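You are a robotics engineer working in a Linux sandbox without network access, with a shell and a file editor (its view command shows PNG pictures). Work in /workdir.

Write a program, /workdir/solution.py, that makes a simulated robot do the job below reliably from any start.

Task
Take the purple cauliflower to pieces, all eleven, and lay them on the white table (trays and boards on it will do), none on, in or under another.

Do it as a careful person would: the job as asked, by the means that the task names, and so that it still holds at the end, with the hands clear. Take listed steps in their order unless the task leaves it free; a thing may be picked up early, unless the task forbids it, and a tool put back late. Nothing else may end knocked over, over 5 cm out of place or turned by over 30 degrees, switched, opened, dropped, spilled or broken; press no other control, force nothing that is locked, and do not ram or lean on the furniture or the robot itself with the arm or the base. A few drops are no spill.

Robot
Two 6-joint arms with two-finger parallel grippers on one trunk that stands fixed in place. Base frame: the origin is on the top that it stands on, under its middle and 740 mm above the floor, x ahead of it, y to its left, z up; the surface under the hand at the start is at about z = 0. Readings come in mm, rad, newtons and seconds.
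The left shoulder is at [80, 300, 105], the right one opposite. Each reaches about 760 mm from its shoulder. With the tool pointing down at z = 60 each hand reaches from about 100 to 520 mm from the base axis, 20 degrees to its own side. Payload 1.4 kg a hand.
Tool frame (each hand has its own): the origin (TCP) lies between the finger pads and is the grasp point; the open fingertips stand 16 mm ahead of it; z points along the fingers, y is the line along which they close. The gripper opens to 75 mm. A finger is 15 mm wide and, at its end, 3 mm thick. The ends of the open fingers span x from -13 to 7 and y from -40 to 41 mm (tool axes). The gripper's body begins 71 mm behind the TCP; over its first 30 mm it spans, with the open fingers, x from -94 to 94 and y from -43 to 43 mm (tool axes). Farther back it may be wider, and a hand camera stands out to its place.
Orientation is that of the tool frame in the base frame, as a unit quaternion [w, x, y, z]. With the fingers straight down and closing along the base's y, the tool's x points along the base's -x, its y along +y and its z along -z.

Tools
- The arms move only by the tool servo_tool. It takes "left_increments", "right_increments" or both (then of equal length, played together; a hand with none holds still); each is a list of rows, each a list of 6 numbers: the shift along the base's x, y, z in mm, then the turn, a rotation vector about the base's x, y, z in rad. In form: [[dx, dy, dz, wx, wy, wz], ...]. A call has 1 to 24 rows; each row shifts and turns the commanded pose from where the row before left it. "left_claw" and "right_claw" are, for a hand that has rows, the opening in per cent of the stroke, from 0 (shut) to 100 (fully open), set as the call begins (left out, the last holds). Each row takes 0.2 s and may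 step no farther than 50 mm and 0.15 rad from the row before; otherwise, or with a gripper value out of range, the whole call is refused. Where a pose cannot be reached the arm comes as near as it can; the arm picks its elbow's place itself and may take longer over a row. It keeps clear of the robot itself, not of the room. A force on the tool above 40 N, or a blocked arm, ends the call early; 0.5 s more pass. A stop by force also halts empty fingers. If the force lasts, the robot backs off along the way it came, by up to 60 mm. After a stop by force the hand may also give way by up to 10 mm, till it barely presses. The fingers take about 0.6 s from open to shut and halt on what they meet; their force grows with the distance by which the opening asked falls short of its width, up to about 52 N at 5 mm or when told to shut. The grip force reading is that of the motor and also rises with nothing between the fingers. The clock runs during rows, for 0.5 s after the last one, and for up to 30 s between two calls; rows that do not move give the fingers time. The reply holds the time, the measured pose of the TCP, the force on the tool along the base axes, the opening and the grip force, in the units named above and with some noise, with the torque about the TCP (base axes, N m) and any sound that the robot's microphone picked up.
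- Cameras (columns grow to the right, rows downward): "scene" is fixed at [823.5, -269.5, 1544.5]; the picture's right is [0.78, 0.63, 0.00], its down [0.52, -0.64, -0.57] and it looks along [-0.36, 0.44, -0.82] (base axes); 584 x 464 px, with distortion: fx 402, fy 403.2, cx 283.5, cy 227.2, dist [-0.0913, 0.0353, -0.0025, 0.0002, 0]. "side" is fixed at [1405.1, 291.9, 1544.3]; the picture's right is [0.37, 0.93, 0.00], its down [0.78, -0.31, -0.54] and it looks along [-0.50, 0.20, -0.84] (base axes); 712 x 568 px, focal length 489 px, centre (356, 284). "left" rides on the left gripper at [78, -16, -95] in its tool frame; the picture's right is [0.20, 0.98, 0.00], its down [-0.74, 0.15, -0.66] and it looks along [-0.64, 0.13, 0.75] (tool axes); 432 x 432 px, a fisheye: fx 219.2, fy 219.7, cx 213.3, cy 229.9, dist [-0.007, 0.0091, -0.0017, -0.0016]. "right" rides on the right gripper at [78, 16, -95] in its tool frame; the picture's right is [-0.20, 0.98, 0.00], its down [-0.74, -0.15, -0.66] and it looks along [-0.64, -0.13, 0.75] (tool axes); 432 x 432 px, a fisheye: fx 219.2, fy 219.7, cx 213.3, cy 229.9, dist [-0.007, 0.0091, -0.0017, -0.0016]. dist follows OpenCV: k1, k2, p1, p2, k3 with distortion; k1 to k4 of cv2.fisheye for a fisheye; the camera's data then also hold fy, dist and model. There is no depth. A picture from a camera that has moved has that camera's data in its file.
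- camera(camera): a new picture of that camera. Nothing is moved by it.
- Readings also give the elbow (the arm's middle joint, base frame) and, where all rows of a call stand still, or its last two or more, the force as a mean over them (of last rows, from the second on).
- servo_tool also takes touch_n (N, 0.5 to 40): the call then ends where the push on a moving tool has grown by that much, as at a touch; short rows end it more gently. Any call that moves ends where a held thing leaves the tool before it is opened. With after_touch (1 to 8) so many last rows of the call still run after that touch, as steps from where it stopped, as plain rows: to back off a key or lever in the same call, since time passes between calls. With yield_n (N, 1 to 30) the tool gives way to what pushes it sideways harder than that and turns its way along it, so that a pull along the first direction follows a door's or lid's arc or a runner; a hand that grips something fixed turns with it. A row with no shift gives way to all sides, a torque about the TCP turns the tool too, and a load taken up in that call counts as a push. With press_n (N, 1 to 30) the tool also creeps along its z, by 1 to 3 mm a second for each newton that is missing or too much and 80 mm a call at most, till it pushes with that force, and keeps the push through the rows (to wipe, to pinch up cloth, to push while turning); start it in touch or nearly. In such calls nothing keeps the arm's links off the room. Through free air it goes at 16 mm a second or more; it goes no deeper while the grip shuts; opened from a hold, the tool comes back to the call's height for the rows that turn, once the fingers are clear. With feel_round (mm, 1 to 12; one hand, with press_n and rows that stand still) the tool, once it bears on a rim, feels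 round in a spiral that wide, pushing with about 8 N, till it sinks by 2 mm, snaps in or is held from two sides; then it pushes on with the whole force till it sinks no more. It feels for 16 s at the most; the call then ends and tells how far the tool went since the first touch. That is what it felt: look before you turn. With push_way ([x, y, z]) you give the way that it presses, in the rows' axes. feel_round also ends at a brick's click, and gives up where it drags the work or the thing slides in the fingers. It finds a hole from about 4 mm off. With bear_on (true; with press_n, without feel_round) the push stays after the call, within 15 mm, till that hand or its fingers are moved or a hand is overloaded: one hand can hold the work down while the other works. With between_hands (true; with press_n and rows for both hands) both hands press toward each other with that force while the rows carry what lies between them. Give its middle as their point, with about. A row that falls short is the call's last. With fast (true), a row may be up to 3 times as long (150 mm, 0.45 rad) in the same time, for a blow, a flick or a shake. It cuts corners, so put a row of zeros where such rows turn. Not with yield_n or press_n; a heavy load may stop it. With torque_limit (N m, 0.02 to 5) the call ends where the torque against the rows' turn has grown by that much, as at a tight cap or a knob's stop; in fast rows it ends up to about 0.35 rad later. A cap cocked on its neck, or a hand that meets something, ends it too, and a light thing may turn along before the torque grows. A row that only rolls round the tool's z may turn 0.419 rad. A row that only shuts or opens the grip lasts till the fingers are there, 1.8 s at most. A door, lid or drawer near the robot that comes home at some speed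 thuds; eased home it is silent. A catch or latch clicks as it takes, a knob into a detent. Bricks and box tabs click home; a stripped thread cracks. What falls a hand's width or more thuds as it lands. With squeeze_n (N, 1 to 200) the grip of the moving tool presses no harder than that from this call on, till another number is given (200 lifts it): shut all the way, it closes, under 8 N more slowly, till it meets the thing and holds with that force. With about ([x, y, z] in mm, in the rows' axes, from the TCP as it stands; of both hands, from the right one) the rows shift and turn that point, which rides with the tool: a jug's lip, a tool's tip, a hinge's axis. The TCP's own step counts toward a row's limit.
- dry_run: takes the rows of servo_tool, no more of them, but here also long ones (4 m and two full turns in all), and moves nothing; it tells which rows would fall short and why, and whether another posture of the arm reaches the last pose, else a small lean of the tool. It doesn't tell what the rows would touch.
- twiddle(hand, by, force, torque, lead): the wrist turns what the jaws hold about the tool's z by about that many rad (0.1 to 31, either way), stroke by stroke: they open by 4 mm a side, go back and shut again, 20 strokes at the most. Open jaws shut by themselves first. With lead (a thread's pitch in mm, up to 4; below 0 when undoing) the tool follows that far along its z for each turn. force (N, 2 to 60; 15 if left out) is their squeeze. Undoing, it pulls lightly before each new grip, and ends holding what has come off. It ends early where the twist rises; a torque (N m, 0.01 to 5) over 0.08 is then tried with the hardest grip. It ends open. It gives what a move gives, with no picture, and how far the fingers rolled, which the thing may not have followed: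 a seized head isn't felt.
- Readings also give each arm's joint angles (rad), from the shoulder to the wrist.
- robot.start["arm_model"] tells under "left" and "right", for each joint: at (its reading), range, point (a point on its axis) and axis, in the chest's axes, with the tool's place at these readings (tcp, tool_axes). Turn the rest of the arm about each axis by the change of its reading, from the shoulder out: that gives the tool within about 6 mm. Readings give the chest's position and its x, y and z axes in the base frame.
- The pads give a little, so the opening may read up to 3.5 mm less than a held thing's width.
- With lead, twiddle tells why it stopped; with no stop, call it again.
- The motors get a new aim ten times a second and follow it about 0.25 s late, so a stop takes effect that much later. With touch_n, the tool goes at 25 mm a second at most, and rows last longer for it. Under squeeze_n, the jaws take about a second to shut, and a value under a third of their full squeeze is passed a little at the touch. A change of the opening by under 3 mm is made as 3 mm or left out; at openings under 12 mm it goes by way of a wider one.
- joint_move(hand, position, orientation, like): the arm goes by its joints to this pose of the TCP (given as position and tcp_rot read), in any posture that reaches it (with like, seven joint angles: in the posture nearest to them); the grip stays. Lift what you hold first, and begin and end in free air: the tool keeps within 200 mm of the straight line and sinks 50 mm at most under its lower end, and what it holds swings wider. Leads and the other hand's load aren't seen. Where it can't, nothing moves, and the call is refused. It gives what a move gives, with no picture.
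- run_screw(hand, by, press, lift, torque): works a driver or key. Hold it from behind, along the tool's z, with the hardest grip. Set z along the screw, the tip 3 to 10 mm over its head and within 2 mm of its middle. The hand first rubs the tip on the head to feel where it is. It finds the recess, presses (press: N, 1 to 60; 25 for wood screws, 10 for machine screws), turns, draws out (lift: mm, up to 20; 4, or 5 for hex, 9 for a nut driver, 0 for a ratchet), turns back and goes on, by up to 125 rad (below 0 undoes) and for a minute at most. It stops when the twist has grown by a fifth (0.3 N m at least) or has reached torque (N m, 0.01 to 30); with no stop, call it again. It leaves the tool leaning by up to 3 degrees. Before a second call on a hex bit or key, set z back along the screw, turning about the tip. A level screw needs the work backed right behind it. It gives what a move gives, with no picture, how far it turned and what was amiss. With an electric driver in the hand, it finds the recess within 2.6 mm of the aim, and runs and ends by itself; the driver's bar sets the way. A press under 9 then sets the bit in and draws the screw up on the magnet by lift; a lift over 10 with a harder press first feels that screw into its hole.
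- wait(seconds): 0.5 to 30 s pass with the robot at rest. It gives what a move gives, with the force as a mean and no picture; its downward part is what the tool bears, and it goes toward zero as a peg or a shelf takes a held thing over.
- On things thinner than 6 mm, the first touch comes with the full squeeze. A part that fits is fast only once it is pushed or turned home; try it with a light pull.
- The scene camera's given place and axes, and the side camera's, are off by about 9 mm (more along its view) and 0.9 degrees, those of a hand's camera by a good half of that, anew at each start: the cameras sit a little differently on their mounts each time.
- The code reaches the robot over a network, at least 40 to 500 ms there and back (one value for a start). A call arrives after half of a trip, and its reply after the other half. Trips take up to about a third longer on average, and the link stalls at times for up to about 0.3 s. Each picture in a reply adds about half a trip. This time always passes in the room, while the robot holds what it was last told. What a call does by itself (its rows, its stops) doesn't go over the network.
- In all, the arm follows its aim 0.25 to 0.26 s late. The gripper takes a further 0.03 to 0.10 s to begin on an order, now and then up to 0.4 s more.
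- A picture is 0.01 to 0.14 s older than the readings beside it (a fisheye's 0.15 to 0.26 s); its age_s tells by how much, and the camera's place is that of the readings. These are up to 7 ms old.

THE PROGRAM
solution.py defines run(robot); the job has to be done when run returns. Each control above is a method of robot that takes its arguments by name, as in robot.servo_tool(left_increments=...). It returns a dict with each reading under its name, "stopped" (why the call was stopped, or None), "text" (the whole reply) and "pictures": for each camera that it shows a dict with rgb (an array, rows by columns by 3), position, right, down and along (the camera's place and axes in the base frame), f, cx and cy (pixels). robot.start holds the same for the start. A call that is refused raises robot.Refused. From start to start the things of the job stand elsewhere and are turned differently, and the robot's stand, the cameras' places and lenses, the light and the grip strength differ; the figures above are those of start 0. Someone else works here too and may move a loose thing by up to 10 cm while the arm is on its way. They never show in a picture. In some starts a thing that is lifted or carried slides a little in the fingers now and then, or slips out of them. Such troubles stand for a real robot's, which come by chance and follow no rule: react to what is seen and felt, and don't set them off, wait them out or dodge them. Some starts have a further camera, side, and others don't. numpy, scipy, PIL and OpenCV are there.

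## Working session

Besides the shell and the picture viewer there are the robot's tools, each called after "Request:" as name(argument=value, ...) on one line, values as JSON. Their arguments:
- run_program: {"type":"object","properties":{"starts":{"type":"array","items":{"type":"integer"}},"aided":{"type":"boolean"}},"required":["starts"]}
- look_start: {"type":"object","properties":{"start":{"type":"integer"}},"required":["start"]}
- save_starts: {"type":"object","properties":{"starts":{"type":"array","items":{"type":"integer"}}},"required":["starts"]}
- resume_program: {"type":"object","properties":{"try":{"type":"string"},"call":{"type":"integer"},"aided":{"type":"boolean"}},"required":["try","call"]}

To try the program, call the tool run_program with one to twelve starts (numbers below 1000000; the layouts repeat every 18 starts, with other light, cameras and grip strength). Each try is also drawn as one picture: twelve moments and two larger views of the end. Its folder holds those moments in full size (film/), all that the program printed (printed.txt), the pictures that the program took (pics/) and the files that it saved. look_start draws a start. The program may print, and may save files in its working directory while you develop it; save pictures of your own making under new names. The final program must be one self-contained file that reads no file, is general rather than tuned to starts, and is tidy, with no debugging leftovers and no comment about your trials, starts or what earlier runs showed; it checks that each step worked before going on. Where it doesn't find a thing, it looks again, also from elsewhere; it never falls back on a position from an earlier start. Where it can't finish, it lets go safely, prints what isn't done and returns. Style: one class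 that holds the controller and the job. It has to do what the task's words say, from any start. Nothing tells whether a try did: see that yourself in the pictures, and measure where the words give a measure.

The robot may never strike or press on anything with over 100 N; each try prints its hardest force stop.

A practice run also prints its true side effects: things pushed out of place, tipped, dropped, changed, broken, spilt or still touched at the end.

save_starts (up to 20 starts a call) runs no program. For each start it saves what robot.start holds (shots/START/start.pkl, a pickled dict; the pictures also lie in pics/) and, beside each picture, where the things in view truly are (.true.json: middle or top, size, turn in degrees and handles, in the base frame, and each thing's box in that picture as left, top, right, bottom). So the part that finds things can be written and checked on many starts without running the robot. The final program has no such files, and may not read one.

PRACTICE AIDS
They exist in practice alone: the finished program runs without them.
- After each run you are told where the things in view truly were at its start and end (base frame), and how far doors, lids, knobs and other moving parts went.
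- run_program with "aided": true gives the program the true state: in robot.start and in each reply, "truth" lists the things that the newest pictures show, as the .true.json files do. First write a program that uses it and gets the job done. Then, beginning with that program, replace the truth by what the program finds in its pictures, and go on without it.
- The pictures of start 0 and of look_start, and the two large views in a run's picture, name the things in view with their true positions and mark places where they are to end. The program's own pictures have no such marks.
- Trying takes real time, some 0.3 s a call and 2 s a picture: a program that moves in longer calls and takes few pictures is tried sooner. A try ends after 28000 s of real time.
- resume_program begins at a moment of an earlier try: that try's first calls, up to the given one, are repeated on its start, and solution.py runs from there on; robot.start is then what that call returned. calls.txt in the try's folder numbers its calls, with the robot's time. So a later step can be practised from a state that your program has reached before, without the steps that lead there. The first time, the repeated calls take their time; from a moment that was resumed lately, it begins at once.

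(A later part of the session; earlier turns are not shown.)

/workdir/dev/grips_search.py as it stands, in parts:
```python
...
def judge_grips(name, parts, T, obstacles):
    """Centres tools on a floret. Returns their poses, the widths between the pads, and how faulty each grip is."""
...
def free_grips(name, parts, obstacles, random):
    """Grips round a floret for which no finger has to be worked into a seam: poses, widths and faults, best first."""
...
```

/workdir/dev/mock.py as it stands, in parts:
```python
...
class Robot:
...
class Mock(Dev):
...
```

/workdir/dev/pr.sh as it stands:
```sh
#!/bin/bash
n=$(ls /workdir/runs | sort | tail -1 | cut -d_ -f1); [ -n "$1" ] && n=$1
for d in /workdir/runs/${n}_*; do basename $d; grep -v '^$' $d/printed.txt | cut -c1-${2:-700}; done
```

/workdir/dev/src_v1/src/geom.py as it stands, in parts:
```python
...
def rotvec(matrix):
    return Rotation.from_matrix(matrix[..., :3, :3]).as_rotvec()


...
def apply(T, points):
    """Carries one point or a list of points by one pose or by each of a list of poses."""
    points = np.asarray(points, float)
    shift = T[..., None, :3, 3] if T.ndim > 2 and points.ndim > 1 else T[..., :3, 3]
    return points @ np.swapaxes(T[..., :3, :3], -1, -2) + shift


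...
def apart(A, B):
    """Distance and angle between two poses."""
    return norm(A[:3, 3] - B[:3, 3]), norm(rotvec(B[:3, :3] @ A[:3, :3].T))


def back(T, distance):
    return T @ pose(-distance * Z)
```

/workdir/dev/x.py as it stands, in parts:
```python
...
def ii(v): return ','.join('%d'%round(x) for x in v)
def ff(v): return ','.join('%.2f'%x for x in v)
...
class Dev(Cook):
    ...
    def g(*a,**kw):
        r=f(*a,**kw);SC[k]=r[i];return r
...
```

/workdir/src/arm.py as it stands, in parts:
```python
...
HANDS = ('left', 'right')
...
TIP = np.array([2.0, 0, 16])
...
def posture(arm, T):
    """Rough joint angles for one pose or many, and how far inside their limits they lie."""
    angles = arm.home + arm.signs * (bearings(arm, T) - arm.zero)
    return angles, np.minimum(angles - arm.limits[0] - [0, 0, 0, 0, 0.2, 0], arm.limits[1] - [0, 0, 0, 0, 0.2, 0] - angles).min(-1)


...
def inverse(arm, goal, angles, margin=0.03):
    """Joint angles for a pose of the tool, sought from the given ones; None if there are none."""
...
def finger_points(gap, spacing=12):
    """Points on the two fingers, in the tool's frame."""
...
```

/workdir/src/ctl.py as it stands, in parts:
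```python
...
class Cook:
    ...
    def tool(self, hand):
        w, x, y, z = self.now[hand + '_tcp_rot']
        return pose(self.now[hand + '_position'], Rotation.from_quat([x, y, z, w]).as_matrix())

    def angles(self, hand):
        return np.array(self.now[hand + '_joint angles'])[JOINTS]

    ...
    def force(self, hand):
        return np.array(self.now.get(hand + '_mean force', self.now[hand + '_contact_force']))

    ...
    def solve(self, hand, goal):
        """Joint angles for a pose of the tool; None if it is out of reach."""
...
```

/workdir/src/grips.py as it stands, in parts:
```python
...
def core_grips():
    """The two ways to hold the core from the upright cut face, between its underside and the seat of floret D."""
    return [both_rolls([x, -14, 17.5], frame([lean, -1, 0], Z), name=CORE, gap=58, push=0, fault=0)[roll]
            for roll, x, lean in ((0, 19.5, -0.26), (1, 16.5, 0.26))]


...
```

Request:
run_program(starts=[1,2,7])

```text
start 1: the program ran to its end; ended at 378 s after 170 calls; force stops 0; side effects: none; picture: runs/119_start1/film.png
truly, at the start (base frame, mm): white table top [345.0, -31.0, 0.0], turned 90.0 degrees; purple cauliflower middle [187.0, -32.0, 31.0], turned 87.0 degrees; purple floret middle [191.0, 30.0, 30.0], turned 87.0 degrees; purple floret middle [191.0, 19.0, 55.0], turned 87.0 degrees; purple floret middle [189.0, -7.0, 71.0], turned 87.0 degrees; purple floret middle [194.0, -34.0, 67.0], turned 87.0 degrees; purple floret middle [189.0, -52.0, 55.0], turned 87.0 degrees; purple floret middle [208.0, -52.0, 35.0], turned 87.0 degrees; crank knob middle [305.0, -250.0, -222.0], turned 90.0 degrees; yellow parts board middle [206.0, -12.0, 6.0], turned -93.0 degrees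; grinding ring middle [310.0, 195.0, -231.0], turned -90.0 degrees; green hopper middle [395.0, -140.0, -220.0], turned -90.0 degrees; blue parts board middle [305.0, -165.0, -244.0], turned -90.0 degrees; bearing wheel middle [220.0, 195.0, -233.0], turned -90.0 degrees; blue parts board middle [305.0, 115.0, -231.0], turned -90.0 degrees; hopper lid middle [305.0, -85.0, -229.0], turned -90.0 degrees
truly, at the end (base frame, mm): white table top [345.0, -31.0, 0.0], turned 90.0 degrees; purple cauliflower middle [119.0, -42.0, 31.0], turned 54.0 degrees; purple floret middle [155.0, 8.0, 30.0], turned 54.0 degrees; purple floret middle [150.0, -2.0, 55.0], turned 54.0 degrees; purple floret middle [168.0, -16.0, 33.0], turned 54.0 degrees; purple floret middle [492.0, 237.0, 27.0], turned 164.0 degrees; purple floret middle [155.0, -34.0, 56.0], turned 54.0 degrees; purple floret middle [165.0, -46.0, 32.0], turned 54.0 degrees; purple floret middle [124.0, -49.0, 67.0], turned 54.0 degrees; purple floret middle [146.0, -64.0, 38.0], turned 54.0 degrees; purple floret middle [110.0, -60.0, 55.0], turned 54.0 degrees; purple floret middle [126.0, -71.0, 35.0], turned 54.0 degrees; yellow parts board middle [206.0, -12.0, 6.0], turned -93.0 degrees

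start 2: the program ran to its end; ended at 129 s after 74 calls; force stops 0; side effects: none; picture: runs/119_start2/film.png
truly, at the start (base frame, mm): white table top [345.0, -31.0, 0.0], turned 90.0 degrees; purple cauliflower middle [202.0, -36.0, 31.0], turned 114.0 degrees; purple floret middle [177.0, 21.0, 30.0], turned 114.0 degrees; purple floret middle [183.0, 11.0, 55.0], turned 114.0 degrees; purple floret middle [193.0, -13.0, 71.0], turned 114.0 degrees; purple floret middle [213.0, 0.0, 56.0], turned 114.0 degrees; purple floret middle [228.0, 3.0, 32.0], turned 114.0 degrees; purple floret middle [210.0, -35.0, 67.0], turned 114.0 degrees; purple floret middle [234.0, -23.0, 38.0], turned 114.0 degrees; purple floret middle [213.0, -52.0, 55.0], turned 114.0 degrees; purple floret middle [231.0, -44.0, 35.0], turned 114.0 degrees; yellow parts board middle [210.0, -9.0, 6.0], turned -66.0 degrees; crank knob middle [305.0, -250.0, -222.0], turned 90.0 degrees; grinding ring middle [310.0, 195.0, -231.0], turned -90.0 degrees; green hopper middle [395.0, -140.0, -220.0], turned -90.0 degrees; bearing wheel middle [220.0, 195.0, -233.0], turned -90.0 degrees
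truly, at the end (base frame, mm): white table top [345.0, -31.0, 0.0], turned 90.0 degrees; purple cauliflower middle [407.0, -25.0, 19.0], turned 63.0 degrees; purple floret middle [436.0, 30.0, 18.0], turned 63.0 degrees; purple floret middle [432.0, 19.0, 43.0], turned 63.0 degrees; purple floret middle [452.0, 8.0, 21.0], turned 63.0 degrees; purple floret middle [302.0, 149.0, 14.0], turned 179.0 degrees; purple floret middle [442.0, -11.0, 44.0], turned 63.0 degrees; purple floret middle [454.0, -22.0, 20.0], turned 63.0 degrees; purple floret middle [393.0, 57.0, 13.0], turned -107.0 degrees; purple floret middle [437.0, -42.0, 26.0], turned 63.0 degrees; purple floret middle [401.0, -44.0, 43.0], turned 63.0 degrees; purple floret middle [418.0, -53.0, 23.0], turned 63.0 degrees; yellow parts board middle [210.0, -9.0, 6.0], turned -66.0 degrees

start 7: the program ran to its end; ended at 526 s after 284 calls; force stops 0; side effects: none; picture: runs/119_start7/film.png
truly, at the start (base frame, mm): white table top [345.0, 19.0, 0.0], turned 90.0 degrees; purple cauliflower middle [177.0, 43.0, 31.0], turned 83.0 degrees; purple floret middle [185.0, 105.0, 30.0], turned 83.0 degrees; purple floret middle [185.0, 94.0, 55.0], turned 83.0 degrees; purple floret middle [181.0, 68.0, 71.0], turned 83.0 degrees; purple floret middle [185.0, 40.0, 67.0], turned 83.0 degrees; purple floret middle [178.0, 23.0, 55.0], turned 83.0 degrees; yellow parts board middle [198.0, 62.0, 6.0], turned -97.0 degrees; grinding ring middle [310.0, 245.0, -231.0], turned -90.0 degrees; crank knob middle [305.0, -200.0, -222.0], turned 90.0 degrees; thumb nut middle [400.0, 160.0, -234.0], turned 90.0 degrees; feed paddle middle [310.0, 165.0, -231.0], turned -90.0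 degrees; blue parts board middle [305.0, 165.0, -231.0], turned -90.0 degrees; bearing wheel middle [220.0, 245.0, -233.0], turned -90.0 degrees; green hopper middle [395.0, -90.0, -220.0], turned -90.0 degrees; grinding cone middle [220.0, 165.0, -232.0], turned -90.0 degrees
truly, at the end (base frame, mm): white table top [345.0, 19.0, 0.0], turned 90.0 degrees; purple cauliflower middle [641.0, -165.0, 19.0], turned -73.0 degrees; purple floret middle [659.0, -224.0, 18.0], turned -73.0 degrees; purple floret middle [544.0, -238.0, 14.0], turned 170.0 degrees; purple floret middle [632.0, -220.0, 21.0], turned -73.0 degrees; purple floret middle [372.0, 182.0, 13.0], turned 82.0 degrees; purple floret middle [626.0, -200.0, 44.0], turned -73.0 degrees; purple floret middle [610.0, -200.0, 20.0], turned -73.0 degrees; purple floret middle [420.0, -253.0, 20.0], turned -79.0 degrees; purple floret middle [608.0, -174.0, 26.0], turned -73.0 degrees; purple floret middle [632.0, -147.0, 43.0], turned -73.0 degrees; purple floret middle [614.0, -153.0, 23.0], turned -73.0 degrees; yellow parts board middle [198.0, 62.0, 6.0], turned -97.0 degrees
```

```bash
cd /workdir; bash dev/pr.sh "" 600
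```

```text
119_start1
key a8567
@0 t0 ABCDEFGHIJK: id l 202,-36,35 True 0.63 152,-46,16 yaw92 up -0.06,0.04,1.00 | 
@5 t10 ABCDEFGHIJK: D l z -0.34,0.17,-0.92 s1 cost0.4 | touch 28,-33,72/24,-1,79 g30 | w10 21,-28,69 g31 | w12 18,-16,61 g32 | <pop> | w12 16,-5,57 g33 | see l 0.52 -16,25,-32 5°  | lay 469,253 | 
@32 t67 ABCEFGHIJK: G r z 0.25,0.05,-0.97 s-1 cost0.6 | Trying again: the fingers met nothing
@50 t99 ABCEFGHIJK: id l 174,-47,35 True 0.77 122,-55,14 yaw92 up -0.06,0.04,1.00 | 
@54 t107 ABCEFGHIJK: G r z 0.24,0.25,-0.94 s-1 cost3.0 | touch -12,-13,74/7,-13,78 g16 | Trying again: the fingers slid off
@76 t158 ABCEFGHIJK: id l 170,-52,35 True 0.72 110,-49,13 yaw78 up -0.07,0.02,1.00 | 
@80 t166 ABCEFGHIJK: G r z 0.22,0.44,-0.87 s-1 cost3.4 | touch -15,-14,72/10,-14,78 g22 | see r 0.53 1,8,-1 9°  | took -13,-17,76/3,-15,80 g14 | Trying again: the fingers slid off
@104 t222 ABCEFGHIJK: id l 166,-58,35 True 0.71 100,-43,13 yaw65 up -0.08,0.01,1.00 | 
@108 t231 ABCEFGHIJK: G r z 0.22,0.44,-0.87 s-1 cost0.9 | Trying again: the fingers met nothing
@126 t273 ABCEFGHIJK: id l 163,-60,35 True 0.71 95,-44,14 yaw65 up -0.09,0.01,1.00 | 
@130 t281 ABCEFGHIJK: G r z 0.22,0.44,-0.87 s-1 cost1.2 | Trying again: the fingers met nothing
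@148 t325 ABCEFGHIJK: id l 157,-64,35 True 0.71 89,-45,14 yaw63 up -0.09,0.02,1.00 | 
@152 t333 ABCEFGHIJK: G r z 0.22,0.44,-0.87 s-1 cost2.2 | Trying again: the fingers met nothing
END @170 t378 cpu44 ABCEFGHIJK
119_start2
key a9568
@0 t0 ABCDEFGHIJK: id l 195,10,35 True 0.83 181,-23,8 yaw114 up 0.05,0.05,1.00 | 
@5 t11 ABCDEFGHIJK: D l z -0.34,0.17,-0.92 s1 cost0.5 | touch 28,-35,72/25,-2,79 g31 | w10 27,-32,68 g32 | w12 29,-25,60 g32 | <pop> | w12 28,-19,55 g32 | see l 0.51 -5,17,-33 7°  | lay 321,145 | 
@32 t59 ABCEFGHIJK: G r z 0.25,0.05,-0.97 s-1 cost1.2 | see r 0.49 2,-1,6 0°  | touch -17,-15,72/10,-15,79 g25 | took -17,-13,69/8,-13,76 g24 | see r 0.53 2,-2,-2 4°  | 
@54 t91 ABCEFGHIJK: stage7.3 465,62,234 up0.4 | K l z 0.25,-0.97,0.00 s1  | Trying again: a pose is out of reach
@57 t100 ABCEFGHIJK: stage8.0 483,64,243 up0.3 | K l z 0.25,-0.97,0.00 s1  | Trying again: a pose is out of reach
@60 t104 ABCEFGHIJK: stage8.2 434,114,228 up0.4 | K l z 0.25,-0.97,0.00 s1  | Trying again: a pose is out of reach
@63 t108 ABCEFGHIJK: stage9.8 463,72,247 up0.3 | K l z 0.25,-0.97,0.00 s1  | Trying again: a pose is out of reach
@66 t112 ABCEFGHIJK: stage10.1 510,23,236 up0.3 | K l z 0.25,-0.97,0.00 s1  | Trying again: a pose is out of reach
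@69 t116 ABCEFGHIJK: stage7.3 468,59,236 up0.4 | STOP row 6 (right hand): the arm was blocked; the comm | K l z 0.25,-0.97,0.00 s1  | Trying again: a pose is out of reach
<pop, thud, thud> | 
END @74 t129 cpu7 ABCEFGHIJK
119_start7
key a5135
@0 t0 ABCDEFGHIJK: id l 204,58,35 True 0.62 159,40,11 yaw82 up 0.00,-0.03,1.00 | 
@5 t11 ABCDEFGHIJK: D l z -0.34,0.17,-0.92 s1 cost0.5 | touch 29,-36,69/26,0,78 g34 | w10 26,-30,64 g32 | w12 22,-23,59 g33 | w12 19,-15,55 g33 | <pop> | w13 16,-4,50 g33 | see l 0.46 -22,22,-30 9°  | lay 326,208 | 
@34 t70 ABCEFGHIJK: G r z 0.24,0.25,-0.94 s1 cost0.1 | see r 0.71 10,35,9 6°  | touch -19,-15,68/6,-15,74 g22 | took -17,-15,66/6,-15,72 g20 | see r 0.62 -1,2,1 0°  | 
@57 t108 ABCEFGHIJK: stage5.9 238,59,240 up0.8 | K l z 0.25,-0.97,0.00 s1  | see l 0.55 -45,-10,-20 10°  | Trying again: the head is not as it was
@65 t133 ABCEFGHIJK: stage7.0 374,2,240 up0.8 | K l z 0.25,-0.97,0.00 s1  | Trying again: a pose is out of reach
@68 t140 ABCEFGHIJK: stage6.9 205,63,229 up0.8 | K l z 0.25,-0.97,0.00 s1  | touch 18,-16,0/18,-16,40 g37 | g36 | hold 17,-15,39/17,-14,-1 g36 | <pop> | pull True F18 (14:15) g20,36 | see l 0.36 0,0,0 0° BAD | -> 17,-15,39/17,-14,-1 g36 | lay 431,-258 | 
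@99 t196 ABCEFHIJK: stage7.4 482,98,136 up0.3 | B r z -0.72,0.23,-0.66 s-1  | touch 67,-13,42/45,-15,66 g30 | took 64,-10,41/44,-11,64 g27 | hold 17,-15,39/17,-14,0 g36 | STOP row 4 (right hand): the held thing left the tool; | pull True F36 (33:28) g0,36 | see l 0.55 -2,-1,6 12°  | -> 19,-14,35/12,-10,-4 g36 | Trying again: the floret slipped out of the fingers
@135 t257 ABCEFHIJK: stage8.8 477,33,130 up0.2 | B r z -0.72,0.23,-0.66 s-1  | touch 70,-14,43/48,-15,67 g30 | took 63,-12,38/44,-13,62 g27 | hold 17,-15,39/17,-14,0 g36 | <pop> | pull True F21 (18:17) g27,36 | see l 0.45 -2,-2,5 12°  | -> 19,-13,35/12,-10,-3 g36 | lay 553,-248 | 
@167 t311 ACEFHIJK: stage9.5 374,104,291 up0.9 | E r z 0.14,0.70,-0.71 s-1  | touch 37,-64,48/36,-42,70 g29 | see r 0.30 0,0,0 0° BAD | took 64,-41,40/63,-23,59 g23 | hold 17,-15,39/17,-14,0 g36 | STOP row 4 (right hand): the arm was blocked; the comm | pull False F0 (27:20) g22,35 | Trying again: the floret does not come off
@199 t369 ACEFHIJK: stage7.8 234,21,204 up0.7 | E r z 0.14,0.70,-0.71 s-1  | see r 0.30 0,0,0 0° BAD | see r 0.25 0,0,0 0° BAD | Trying again: the fingers met nothing
@219 t406 ACEFHIJK: stage8.4 230,36,260 up0.9 | E r z -0.06,0.70,-0.71 s-1  | see r 0.38 0,0,0 0° BAD | see r 0.41 0,0,0 0° BAD | Trying again: the fingers met nothing
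@239 t442 ACEFHIJK: stage10.5 262,18,241 up0.8 | E r z 0.14,0.70,-0.71 s-1  | touch 32,-66,44/32,-43,67 g29 | see r 0.60 8,4,-5 10°  | took 28,-66,48/30,-47,69 g26 | hold 17,-15,38/17,-14,0 g35 | STOP row 1 (right hand): the held thing left the tool; | pull True F33 (30:19) g0,34 | see l 0.36 0,0,0 0° BAD | -> 17,-15,38/17,-14,1 g34 | Trying again: the floret slipped out of the fingers
@273 t500 ACEFHIJK: stage10.0 222,2,218 up0.7 | E r z 0.14,0.70,-0.71 s-1  | Trying again: the head is not as it was
@280 t516 ACEFHIJK: stage12.9 274,0,268 up0.8 | E r z 0.14,0.70,-0.71 s-1  | Trying again: a pose is out of reach
<thud> | 
END @284 t525 cpu34 ACEFHIJK
```

View /workdir/tmp/m_a5135.png

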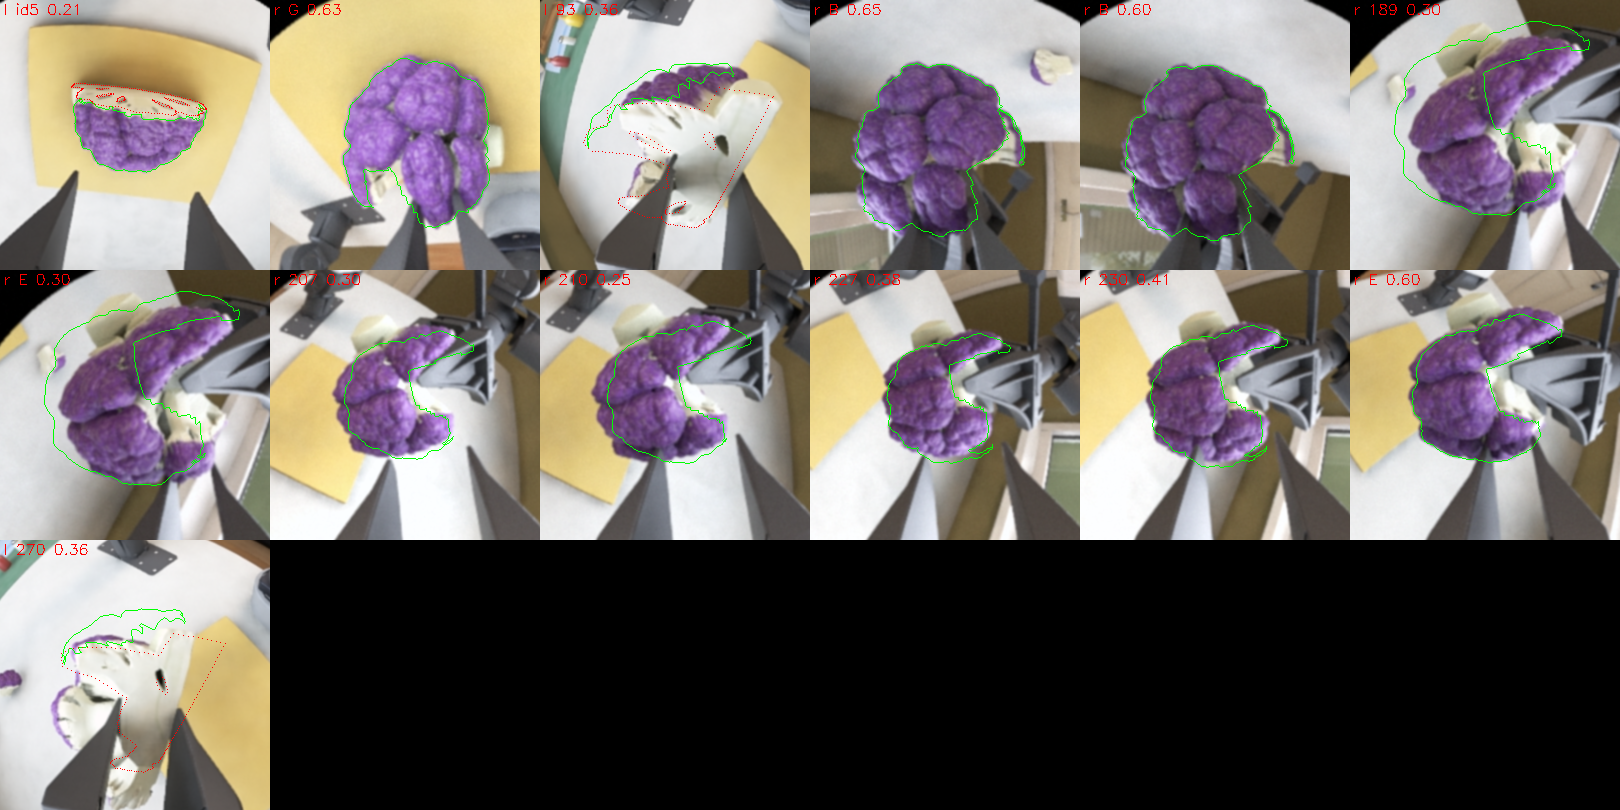

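View /workdir/tmp/m_a8567.png

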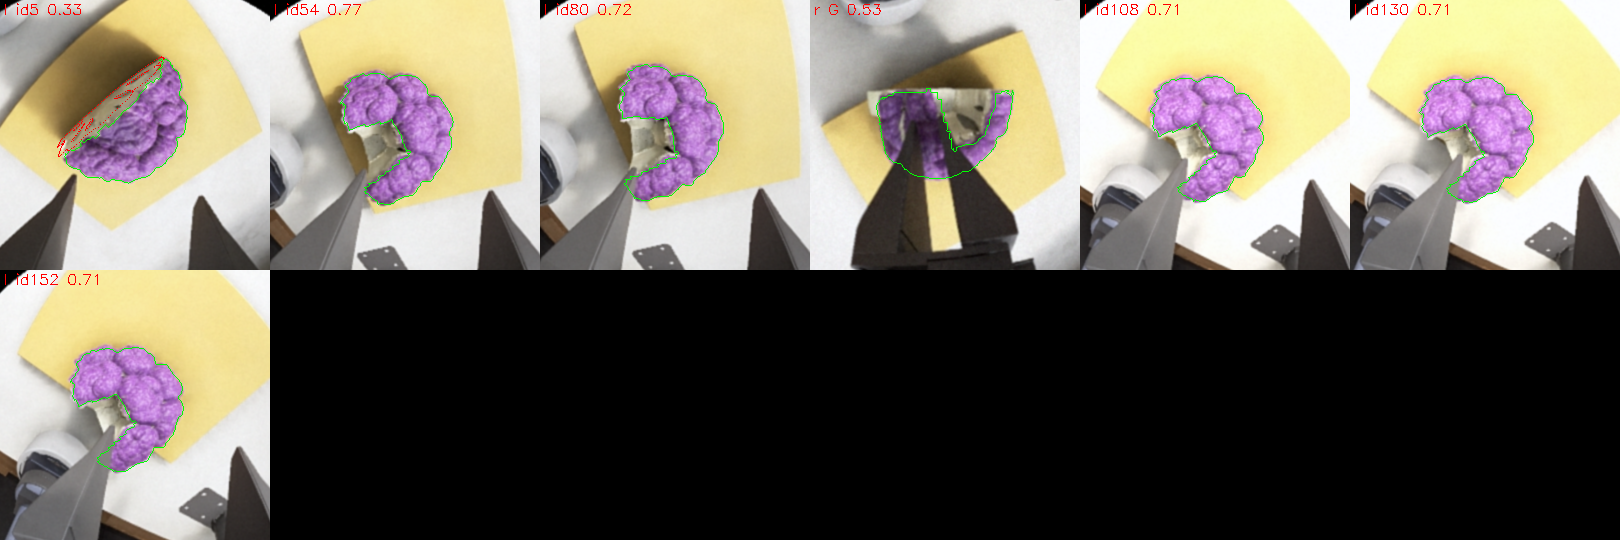

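```bash
cd /workdir; cat > dev/t3.py <<'E'
exec(open('dev/mock.py').read().split("if __name__")[0])
for k in ('a9568_57','a9568_60','a9568_63','a5135_68'):
    r=Robot(2);g=Mock(r);g.__dict__.update(pickle.load(open('dev/st/%s.pkl'%k,'rb')))
    print(k,'off',ii(g.head['left'][:3,3]-g.head['right'][:3,3]),ii(np.degrees(rotvec(g.head['left'][:3,:3]@g.head['right'][:3,:3].T))),'head',ii(g.head['right'][:3,3]),'aim-tool',apart(g.aim['right'],g.tool('right')))
    for h in HANDS:
        T=g.head[h]@core_grips()[1].pose
        print('  ',[(ff(posture(g.arm['left'],back(T,d))[0]),g.solve('left',back(T,d)) is not None) for d in (0,72)])
E
python dev/t3.py; sed -n 68,75p runs/119_start2/calls.txt | cut -c1-200; sed -n 1,12p dev/grips_search.py | cut -c1-200; grep -n "^def \|^if __" dev/grips_search.py
```

```text
a9568_57 off 16,-21,-1 -9,5,5 head 466,62,230 aim-tool (np.float64(45.994236577271074), np.float64(0.15259788920686418))
   [('0.26,0.30,2.15,-1.29,0.79,0.86', True), ('0.11,0.24,2.36,-1.53,0.65,0.96', False)]
   [('0.20,0.21,2.14,-1.13,0.59,0.71', True), ('0.02,0.17,2.30,-1.39,0.42,0.86', True)]
a9568_60 off 16,-21,-1 -9,5,5 head 483,64,241 aim-tool (np.float64(29.437732589773503), np.float64(0.11296572520713788))
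   [('0.26,0.32,2.09,-1.29,0.81,0.81', True), ('0.11,0.27,2.31,-1.53,0.68,0.91', False)]
   [('0.20,0.24,2.09,-1.15,0.60,0.67', True), ('0.02,0.20,2.25,-1.42,0.44,0.83', True)]
a9568_63 off 16,-21,-1 -9,5,5 head 433,114,217 aim-tool (np.float64(29.54056963710501), np.float64(0.11236636544375145))
   [('0.19,0.11,2.44,-1.35,0.85,0.82', True), ('0.00,0.04,2.65,-1.57,0.69,0.93', False)]
   [('0.10,0.02,2.43,-1.22,0.63,0.69', True), ('-0.12,-0.01,2.59,-1.50,0.43,0.87', True)]
a5135_68 off -1,-17,-19 -2,2,-2 head 376,2,237 aim-tool (np.float64(16.677755898863097), np.float64(0.05844483746007022))
   [('0.41,0.25,2.24,-1.28,0.62,1.26', True), ('0.22,0.22,2.40,-1.55,0.45,1.41', False)]
   [('0.37,0.14,2.23,-1.14,0.59,1.19', True), ('0.17,0.10,2.39,-1.40,0.41,1.35', True)]
68 115.5 s servo_tool
69 116.6 s servo_tool
70 118.7 s servo_tool
71 120.9 s servo_tool
72 122.3 s servo_tool
73 127.7 s servo_tool
74 129.1 s servo_tool


# ---------------------------------------------------------------- grips, in the head's frame

GRID_CORNER, GRID_STEP = np.array([-70.0, -110, -24]), 2.0
PAD = np.array([(x, 0, z) for z, edge in ((15, -3), (11, -7), (7, -11), (3, -14), (-2, -19), (-8, -24), (-16, -31))
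                for x in np.linspace(7, edge, 4)])


@functools.lru_cache(None)
def distance_grid(name):
    cells = GRID_CORNER + GRID_STEP * np.moveaxis(np.indices((90, 68, 68)), 0, -1)
11:def distance_grid(name):
16:def room_in(parts, points):
22:def close_on(name, T):
41:def judge_grips(name, parts, T, obstacles):
65:def free_grips(name, parts, obstacles, random):
92:def grips_on(name, parts, obstacles, random):
```

```bash
cd /workdir; cat > dev/t3.py <<'E'
exec(open('dev/mock.py').read().split("if __name__")[0])
for k in ('a9568_57','a9568_60','a9568_63','a9568_66','a9568_69','a5135_68','a5135_199'):
    r=Robot(2);g=Mock(r);g.__dict__.update(pickle.load(open('dev/st/%s.pkl'%k,'rb')));h=g.carrier
    q=inverse(g.arm[h],g.aim[h],g.angles(h),-.5)
    print(k,h,ff(g.angles(h)),'sag',None if q is None else ff(q-g.angles(h)),'F',ii(g.force(h)),'tool',ii(g.tool(h)[:3,3]),ff(g.tool(h)[:3,2]))
E
python dev/t3.py; sed -n 22,100p dev/grips_search.py
```

```text
a9568_57 right 0.89,-0.15,2.22,-0.28,2.12,1.80 sag -0.00,-0.04,-0.02,-0.09,0.02,0.01 F 0,1,-3 tool 387,25,260 0.93,0.32,-0.19
a9568_60 right 0.84,-0.11,2.23,-0.41,2.05,1.72 sag -0.00,0.00,-0.02,-0.09,0.00,0.01 F -1,0,-2 tool 403,24,265 0.93,0.34,-0.12
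a9568_63 right 0.96,-0.10,2.23,-0.34,2.05,1.78 sag 0.01,0.00,-0.01,-0.09,0.00,0.01 F 0,0,0 tool 360,65,246 0.87,0.45,-0.19
a9568_66 right 0.88,-0.15,2.24,-0.36,2.06,1.72 sag 0.00,-0.03,-0.02,-0.09,0.03,0.01 F 1,1,-2 tool 384,31,266 0.92,0.37,-0.14
a9568_69 right 0.76,-0.10,2.31,-0.53,2.07,1.71 sag 0.01,-0.01,-0.02,-0.10,0.03,0.01 F -1,0,-3 tool 426,-9,252 0.96,0.26,-0.09
a5135_68 right 1.19,0.06,1.40,0.99,2.28,-0.76 sag 0.01,-0.02,-0.01,-0.03,0.04,-0.04 F 0,1,-2 tool 316,-11,297 0.78,0.21,-0.58
a5135_199 left 0.12,0.12,1.42,0.98,0.53,0.74 sag 0.00,-0.00,-0.01,-0.03,-0.03,0.03 F 0,0,-3 tool 383,101,309 0.19,-0.89,-0.41
def close_on(name, T):
    """What the pads of tools at T meet when they shut on a part.

    Returns the poses centred on it, its widths, its surface's normals under the two pads, and where the pads touch it."""
    planes = SHAPE.bodies[name].planes
    height, slope = apply(T, PAD) @ planes[:, :3].T + planes[:, 3], (T[:, :3, 1] @ planes[:, :3].T)[:, None]
    crossing = -height / np.where(np.abs(slope) < 1e-6, 1e-6, slope)
    far, near = np.where(slope > -1e-6, crossing, 999), np.where(slope > -1e-6, 999, -crossing)
    hit, sides, normals, touches = far.min(2) + near.min(2) > 0, [], [], []
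    for reach in (far, near):
        out = np.where(hit, reach.min(2), -999)
        share = np.exp(out - out.max(1, keepdims=True))
        share /= share.sum(1, keepdims=True)
        sides.append(out.max(1))
        normals.append(unit((planes[reach.argmin(2), :3] * share[..., None]).sum(1)))
        touches.append(share @ PAD)
    return T @ pose(np.outer(sides[0] - sides[1], Y) / 2), sides[0] + sides[1], np.stack(normals, 1), np.stack(touches, 1)


def judge_grips(name, parts, T, obstacles):
    """Centres tools on a floret. Returns their poses, the widths between the pads, and how faulty each grip is."""
    rest = parts.replace(name, '')
    T, width, normals, touch = (np.concatenate(column) for column in zip(*(close_on(name, some) for some in np.array_split(T, 8))))
    width = width.clip(1, 75)
    room = np.min([room_in(rest, apply(pose(lift * Z) @ back(T, way), finger_points(width + extra, 5))).min(1)
                   for way, lift, extra in ((0, 0, 0), (0, 0, 14), (15, 0, 14), (0, 12, 0))], 0)
    apart = np.min([obstacles.query(apply(pose(lift * Z) @ back(T, way), finger_points(width + 14)), distance_upper_bound=30)[0].min(1)
                    for way, lift in ((0, 0), (25, 0), (0, 25))], 0)
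    squeeze = T[:, None, :3, 1] * [[1], [-1]]
    slope = np.arccos(dot(normals, squeeze).clip(-1, 1)).max(1)
    along = squeeze * squeeze[..., 2:]
    slip = np.min([np.arccos(dot(normals, unit(squeeze - 0.45 * along - 0.9 * np.array([[share], [1 - share]]) * (Z - along))).clip(-1, 1)).max(1)
                   for share in np.linspace(0.1, 0.9, 5)], 0)
    depth = TIP[2] - touch[..., 2].max(1)
    skew = norm(touch[:, 0] - touch[:, 1], axis=1) / width
    fault = ((slope / 0.4) ** 2 + (np.maximum(0, slip - 0.3) / 0.15) ** 2 + (skew / 0.35) ** 2
             + (np.maximum(0, 14 - depth) / 4) ** 2 + (np.maximum(0, 9 - room) / 4) ** 2 + 3 * np.maximum(0, 2 - room)
             + (np.maximum(0, 20 - apart) / 4) ** 2 + (np.maximum(0, width - 56) / 3) ** 2 + 99 * (width < 15)
             + 1 + T[:, :3, 2] @ SHAPE.axis[name])
    global DBG; DBG=room,depth,slope,slip,skew,apart,touch
    return T, width, fault


def free_grips(name, parts, obstacles, random):
    """Grips round a floret for which no finger has to be worked into a seam: poses, widths and faults, best first."""
    axis, body, count = SHAPE.axis[name], SHAPE.bodies[name], 1600
    R = frame(-axis + random.normal(0, 0.4, (count, 3)), random.normal(size=(count, 3)))
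    centre = HEART + axis * (dot(body.middle - HEART, axis) - 4) + random.normal(0, 4, (count, 3))
    T, width, fault = judge_grips(name, parts, pose(centre - R @ [-4, 0, 3], R), obstacles)
    best = np.argsort(fault)[:60]
    T, width, fault = T[best], width[best], fault[best]
    for size in (1.0, 0.7, 0.5, 0.3):
        steps = pose(random.normal(0, 4 * size, (6, 60, 3)), rot(random.normal(0, 0.12 * size, (360, 3))).reshape(6, 60, 3, 3))
        tried = [np.concatenate([old, new]) for old, new in zip((T, width, fault), judge_grips(name, parts, (T @ steps).reshape(-1, 4, 4), obstacles))]
        best = tried[2].reshape(7, 60).argmin(0) * 60 + np.arange(60)
        T, width, fault = (column[best] for column in tried)
    best = np.argsort(fault)
    return T[best], width[best], fault[best]


# Where a finger can be worked into the seam beside a floret: the floret, the one that must be gone, the point on the
# seam, the tool's z and y, the width from there to the free side, and the fault of such a grip.
SEAMS = [('D', '', [26, -43, 70], [-0.15, 0.2, -0.96], [0.12, -1, 0], 41, 2.0),
         ('G', 'D', [-22, -15, 69], [0.24, 0.25, -0.94], [-0.96, 0, -0.25], 31, 2.0),
         ('B', 'D', [75, -13, 36], [-0.72, 0.23, -0.66], [0.68, 0.05, -0.73], 42, 2.0),
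         ('B', '', [61, -44, 42], [-0.62, 0.38, -0.68], [0, -0.87, -0.49], 50, 2.5),
         ('I', '', [-32, -39, 38], [0.6, 0.37, -0.71], [0, -0.89, -0.45], 48, 2.5),
         ('J', '', [-32, -38, 40], [0.6, 0.71, -0.37], [0, 0.45, 0.89], 48, 2.5)]


def grips_on(name, parts, obstacles, random):
    """Ways to take a floret: the tool's pose, the opening to come with, the fault, and the side of the finger, if any,
    that has to be worked into a seam."""
    grips = [SimpleNamespace(pose=T, gap=min(width + 16, 75), fault=fault, seam=0)
             for T, width, fault in zip(*free_grips(name, parts, obstacles, random))]
    for floret, gone, point, z, y, width, fault in SEAMS:
        if floret == name and not set(gone) & set(parts):
            axes = frame(z, y)
            middle = point - axes[:, 1] * ((width + 8) / 2 + 1.5)
```

```bash
cd /workdir; cat > dev/t4.py <<'E'
exec(open('dev/mock.py').read().split("if __name__")[0])
cg=core_grips()
exec(open('dev/grips_search.py').read().split("# Where a finger can be worked")[0])
obst=cKDTree(np.vstack([apply(c.pose,finger_points(36,5)) for c in cg]))
for name,parts in [a.split(':') for a in sys.argv[1:]]:
    T,w,f=free_grips(name,parts,obst,np.random.default_rng(1))
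    print(name,parts);shown=[]
    for i in range(len(T)):
        if len(shown)>3 or any(apart(T[i],P)[1]<.4 for P in shown): continue
        shown.append(T[i]);judge_grips(name,parts,np.repeat(T[i:i+1],8,0),obst)
        print('  f%.1f w%d'%(f[i],w[i]),'mid',ii(apply(T[i],TIP)),'z',ff(T[i,:3,2]),'y',ff(T[i,:3,1]),'room depth slope slip skew apart',ff([d[0] for d in DBG[:6]]))
E
python dev/t4.py E:ACEFK E:ACEFHIJK H:ACEFHK H:ACEFHJK C:ACEFK E:AEFK
```

```text
E ACEFK
  f0.5 w42 mid 19,-36,45 z -0.36,0.68,-0.64 y -0.78,-0.59,-0.19 room depth slope slip skew apart 8.15,15.11,0.19,0.34,0.11,20.82
  f0.7 w45 mid 19,-28,46 z -0.20,0.52,-0.83 y 0.90,0.43,0.05 room depth slope slip skew apart 7.94,17.21,0.22,0.35,0.17,20.10
  f1.4 w42 mid 23,-36,39 z 0.27,0.01,-0.96 y 0.81,0.55,0.23 room depth slope slip skew apart 8.05,11.57,0.27,0.29,0.10,18.95
  f1.8 w44 mid 20,-27,44 z -0.31,0.88,-0.36 y -0.93,-0.36,-0.08 room depth slope slip skew apart 5.69,22.61,0.24,0.40,0.16,23.25
E ACEFHIJK
  f9.2 w44 mid 23,-23,53 z -0.11,0.55,-0.83 y 0.99,0.14,-0.04 room depth slope slip skew apart 2.64,14.31,0.47,0.64,0.11,27.37
  f9.9 w47 mid 27,-30,42 z -0.09,0.19,-0.98 y 1.00,-0.00,-0.09 room depth slope slip skew apart 2.40,10.33,0.48,0.62,0.17,19.16
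  f10.2 w39 mid 12,-30,62 z -0.54,0.52,-0.67 y 0.75,0.66,-0.09 room depth slope slip skew apart 5.05,11.12,0.33,0.71,0.23,19.50
  f10.2 w45 mid 26,-18,66 z -0.14,0.88,-0.46 y 0.99,0.09,-0.11 room depth slope slip skew apart 1.25,22.34,0.39,0.57,0.05,inf
H ACEFHK
  f0.4 w55 mid -20,-33,19 z 0.45,0.85,-0.26 y 0.04,0.28,0.96 room depth slope slip skew apart 8.30,20.19,0.22,0.15,0.06,inf
  f0.4 w54 mid -15,-43,25 z -0.07,0.99,-0.14 y -0.07,-0.15,-0.99 room depth slope slip skew apart 9.32,15.25,0.23,0.24,0.07,inf
  f1.2 w52 mid -7,-39,18 z 0.50,0.82,-0.28 y 0.04,-0.35,-0.94 room depth slope slip skew apart 7.50,17.72,0.39,0.23,0.08,24.17
  f1.3 w55 mid -4,-42,23 z 0.77,0.63,-0.13 y -0.00,0.20,0.98 room depth slope slip skew apart 6.22,11.85,0.17,0.08,0.12,inf
H ACEFHJK
  f3.6 w57 mid -13,-48,18 z -0.23,0.85,-0.47 y 0.05,-0.47,-0.88 room depth slope slip skew apart 2.58,17.69,0.27,0.14,0.06,27.77
  f3.7 w58 mid -10,-49,18 z 0.37,0.80,-0.48 y 0.01,0.51,0.86 room depth slope slip skew apart 2.12,12.33,0.11,0.25,0.06,26.48
  f3.7 w56 mid -7,-51,18 z 0.17,0.76,-0.62 y -0.14,-0.60,-0.78 room depth slope slip skew apart 3.67,9.67,0.26,0.24,0.12,18.24
  f4.1 w56 mid -7,-49,23 z 0.12,0.97,-0.22 y 0.16,-0.23,-0.96 room depth slope slip skew apart 2.38,9.84,0.14,0.12,0.11,inf
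C ACEFK
  f1.5 w45 mid 54,-36,18 z -0.46,0.88,-0.13 y 0.17,0.22,0.96 room depth slope slip skew apart 5.45,12.65,0.28,0.26,0.10,inf
  f1.9 w44 mid 53,-30,17 z -0.80,0.59,-0.03 y -0.11,-0.20,-0.97 room depth slope slip skew apart 4.17,13.02,0.19,0.21,0.09,inf
  f3.6 w43 mid 49,-36,16 z -0.98,0.18,-0.07 y 0.02,-0.28,-0.96 room depth slope slip skew apart 2.80,10.81,0.25,0.09,0.05,26.73
  f5.1 w43 mid 64,-38,19 z -0.41,0.91,-0.12 y 0.01,-0.13,-0.99 room depth slope slip skew apart 3.02,7.55,0.11,0.08,0.12,inf
E AEFK
  f0.3 w45 mid 29,-26,48 z -0.04,0.77,-0.64 y 0.99,-0.06,-0.12 room depth slope slip skew apart 8.70,14.82,0.17,0.29,0.08,19.99
  f0.3 w48 mid 22,-45,37 z -0.42,0.60,-0.68 y -0.90,-0.19,0.39 room depth slope slip skew apart 8.69,12.97,0.19,0.29,0.02,inf
  f0.3 w48 mid 20,-28,48 z -0.51,0.61,-0.61 y 0.86,0.33,-0.39 room depth slope slip skew apart 8.43,15.96,0.16,0.34,0.07,20.18
  f0.4 w46 mid 28,-40,33 z -0.10,0.71,-0.70 y -0.99,-0.14,0.00 room depth slope slip skew apart 8.57,14.40,0.21,0.27,0.11,29.42
```

```bash
cd /workdir; for n in 112 113 114 115 116 117; do bash dev/pr.sh $n 170 | head -9; done
```

```text
112_start0
lag 0.7471521791474253
-> 0.47196234693434713 [-0.8 18.  69.2] [-12.3  31.2 -17.6]
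lag [np.float64(0.36644522367339805), np.float64(0.44471138114570313)]
8 [ 2. -2.  5.] [-0.  0.  1.] F [ 1.  2. -4.] 25.3 36.6 0
14 [ 2. -3.  7.] [-0.  0.  2.] F [ 2.  1. -9.] 25.3 36.6 0
18 [ 2. -3.  9.] [-0.  0.  2.] F [  2.   1. -12.] 25.3 36.6 0
21 [ 2. -4. 10.] [-0.  0.  2.] F [  1.   2. -16.] 25.3 36.6 0
24 [ 3. -5. 13.] [-2.  1.  2.] F [  2.   2. -18.] 25.3 36.6 0
113_start0
hold tips [ 16.5 -17.   -0.9] [ 18.1 -18.6  38.7] z [-0.24, -0.97, -0.03] g36.6/42 F [-0.  1. -0.]  
left {'A': np.float64(18.4), 'E': np.float64(-8.4), 'F': np.float64(6.0), 'H': np.float64(7.1), 'I': np.float64(22.5), 'J': np.float64(19.0), 'K': np.float64(18.0)}
right {'A': np.float64(16.6), 'E': np.float64(1.4), 'F': np.float64(15.7), 'H': np.float64(14.0), 'I': np.float64(6.8), 'J': np.float64(14.0), 'K': np.float64(-1.7)}
114_start0
AFHIJK
I cost 11.3 fault 2.5 seam 1 gap 56 [492.  45. 184.] up -0.05 z [0.6, 0.37, -0.71] y [0.01, -0.89, -0.46]
press tips [-32.8   9.6  67.3] [-32.8 -44.   43. ] z [0.61, 0.33, -0.72] g55.9/0 F [-2.  1.  2.] a0.63 
shut tips [-35.7   0.2  54.4] [-35.6 -27.3  40.8] z [0.59, 0.36, -0.72] g27.6/4 F [-3.  0.  1.] a0.64 
STOP stopped in row 5 (left hand): the held thing left the tool; the commanded pose is now the 
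wig tips [-36.    3.2  37.6] [-35.2 -18.3  26.6] z [0.55, 0.4, -0.74] g21.2/6 F [-1. -0.  0.] a0.59 stopped in row 5 (left hand): the held thing left 
took tips [-35.4   1.1  35.9] [-35.4 -16.9  26.7] z [0.61, 0.36, -0.71] g17.2/24 F [-1.  1.  2.] a0.60 
   F 12 [-1.  1.  9.] [-1. -2. -0.] [ -1.   1. -10.] 16.8 36.6 0
115_start0
I cost 9.7 fault 2.0 seam 0 gap 44 [422. -33. 135.] up 0.30 z [0.38, 0.25, -0.89] y [-0.92, -0.0, -0.39]
took tips [ -7.3 -15.   37.9] [-32.5 -13.4  29.1] z [0.34, 0.19, -0.92] g23.7/24 F [-1. -1.  2.] a0.55 
   F 18 [-0.  2. 10.] [-1. -0. -1.] [  1.  -1. -15.] 23.7 36.6 0
   F 21 [-0.  2. 11.] [-1.  0. -1.] [  0.  -1. -17.] 23.7 36.6 0
STOP stopped in row 4 (left hand): the held thing left the tool; the commanded pose is now the 
   F 24 [ 10.  51. 138.] [-19. -16.  -4.] [ 1. -2. -4.] 0.0 36.6 0
False
116_start0
I cost 9.1 fault 2.0 seam 0 gap 42 [393. -66. 141.] up 0.29 z [0.41, 0.24, -0.88] y [-0.9, -0.03, -0.43]
in tips [  5.  -26.3  34.9] [-35.7 -28.4  16.7] z [0.39, 0.24, -0.89] g41.6/0 F [-1. -3.  3.] a0.62 
took tips [ -2.6 -24.   28.9] [-33.2 -24.7  16.8] z [0.35, 0.23, -0.91] g29.9/22 F [ 0. -2.  4.] a0.60 
   F 18 [-1.  1. 12.] [-1. -2. -2.] [ -2.   2. -11.] 26.2 36.6 0
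   F 21 [-2.  1. 15.] [-1. -3. -3.] [ -3.   1. -14.] 22.5 36.6 0
   F 24 [-2.  1. 16.] [-1. -3. -3.] [ -3.   0. -16.] 22.3 36.6 0
   F 27 [  7.  74. 157.] [-17. -26.  -3.] [ 0. -0. -1.] 20.7 36.6 1
hold tips [ 14.7 -17.8  -2.4] [ 16.6 -21.4  37. ] z [-0.29, -0.95, -0.07] g36.6/42 F [0. 1. 3.] a0.69 heard: pop
117_start0
J cost 12.3 fault 2.8 seam 0 gap 56 [499.   1. 256.] up -0.14 z [0.79, 0.51, -0.33] y [-0.15, -0.36, -0.92]
    see l 0.60 [15. -0. -7.] [-0. -7.  0.]
    see l 0.54 [-2.  1.  4.] [-0.  0.  0.]
    see l 0.55 [-1. -2. -0.] [-0. -1.  1.]
in tips [ -8.7 -18.3  38.4] [-17.  -38.9 -16. ] z [0.81, 0.5, -0.31] g55.7/0 F [ 0. -1.  1.] a0.53 
took tips [-12.8 -23.2  31.4] [-15.5 -34.4   2. ] z [0.81, 0.52, -0.27] g28.5/24 F [-2. -2.  2.] a0.51 
   F 18 [ -8.  44. 164.] [-23. -24.   4.] [-1. -0. -1.] 25.3 36.6 1
hold tips [ 15.5 -19.3  -3.4] [ 17.9 -22.7  36. ] z [-0.32, -0.95, -0.06] g36.6/42 F [1. 1. 3.] a0.55 heard: pop
```

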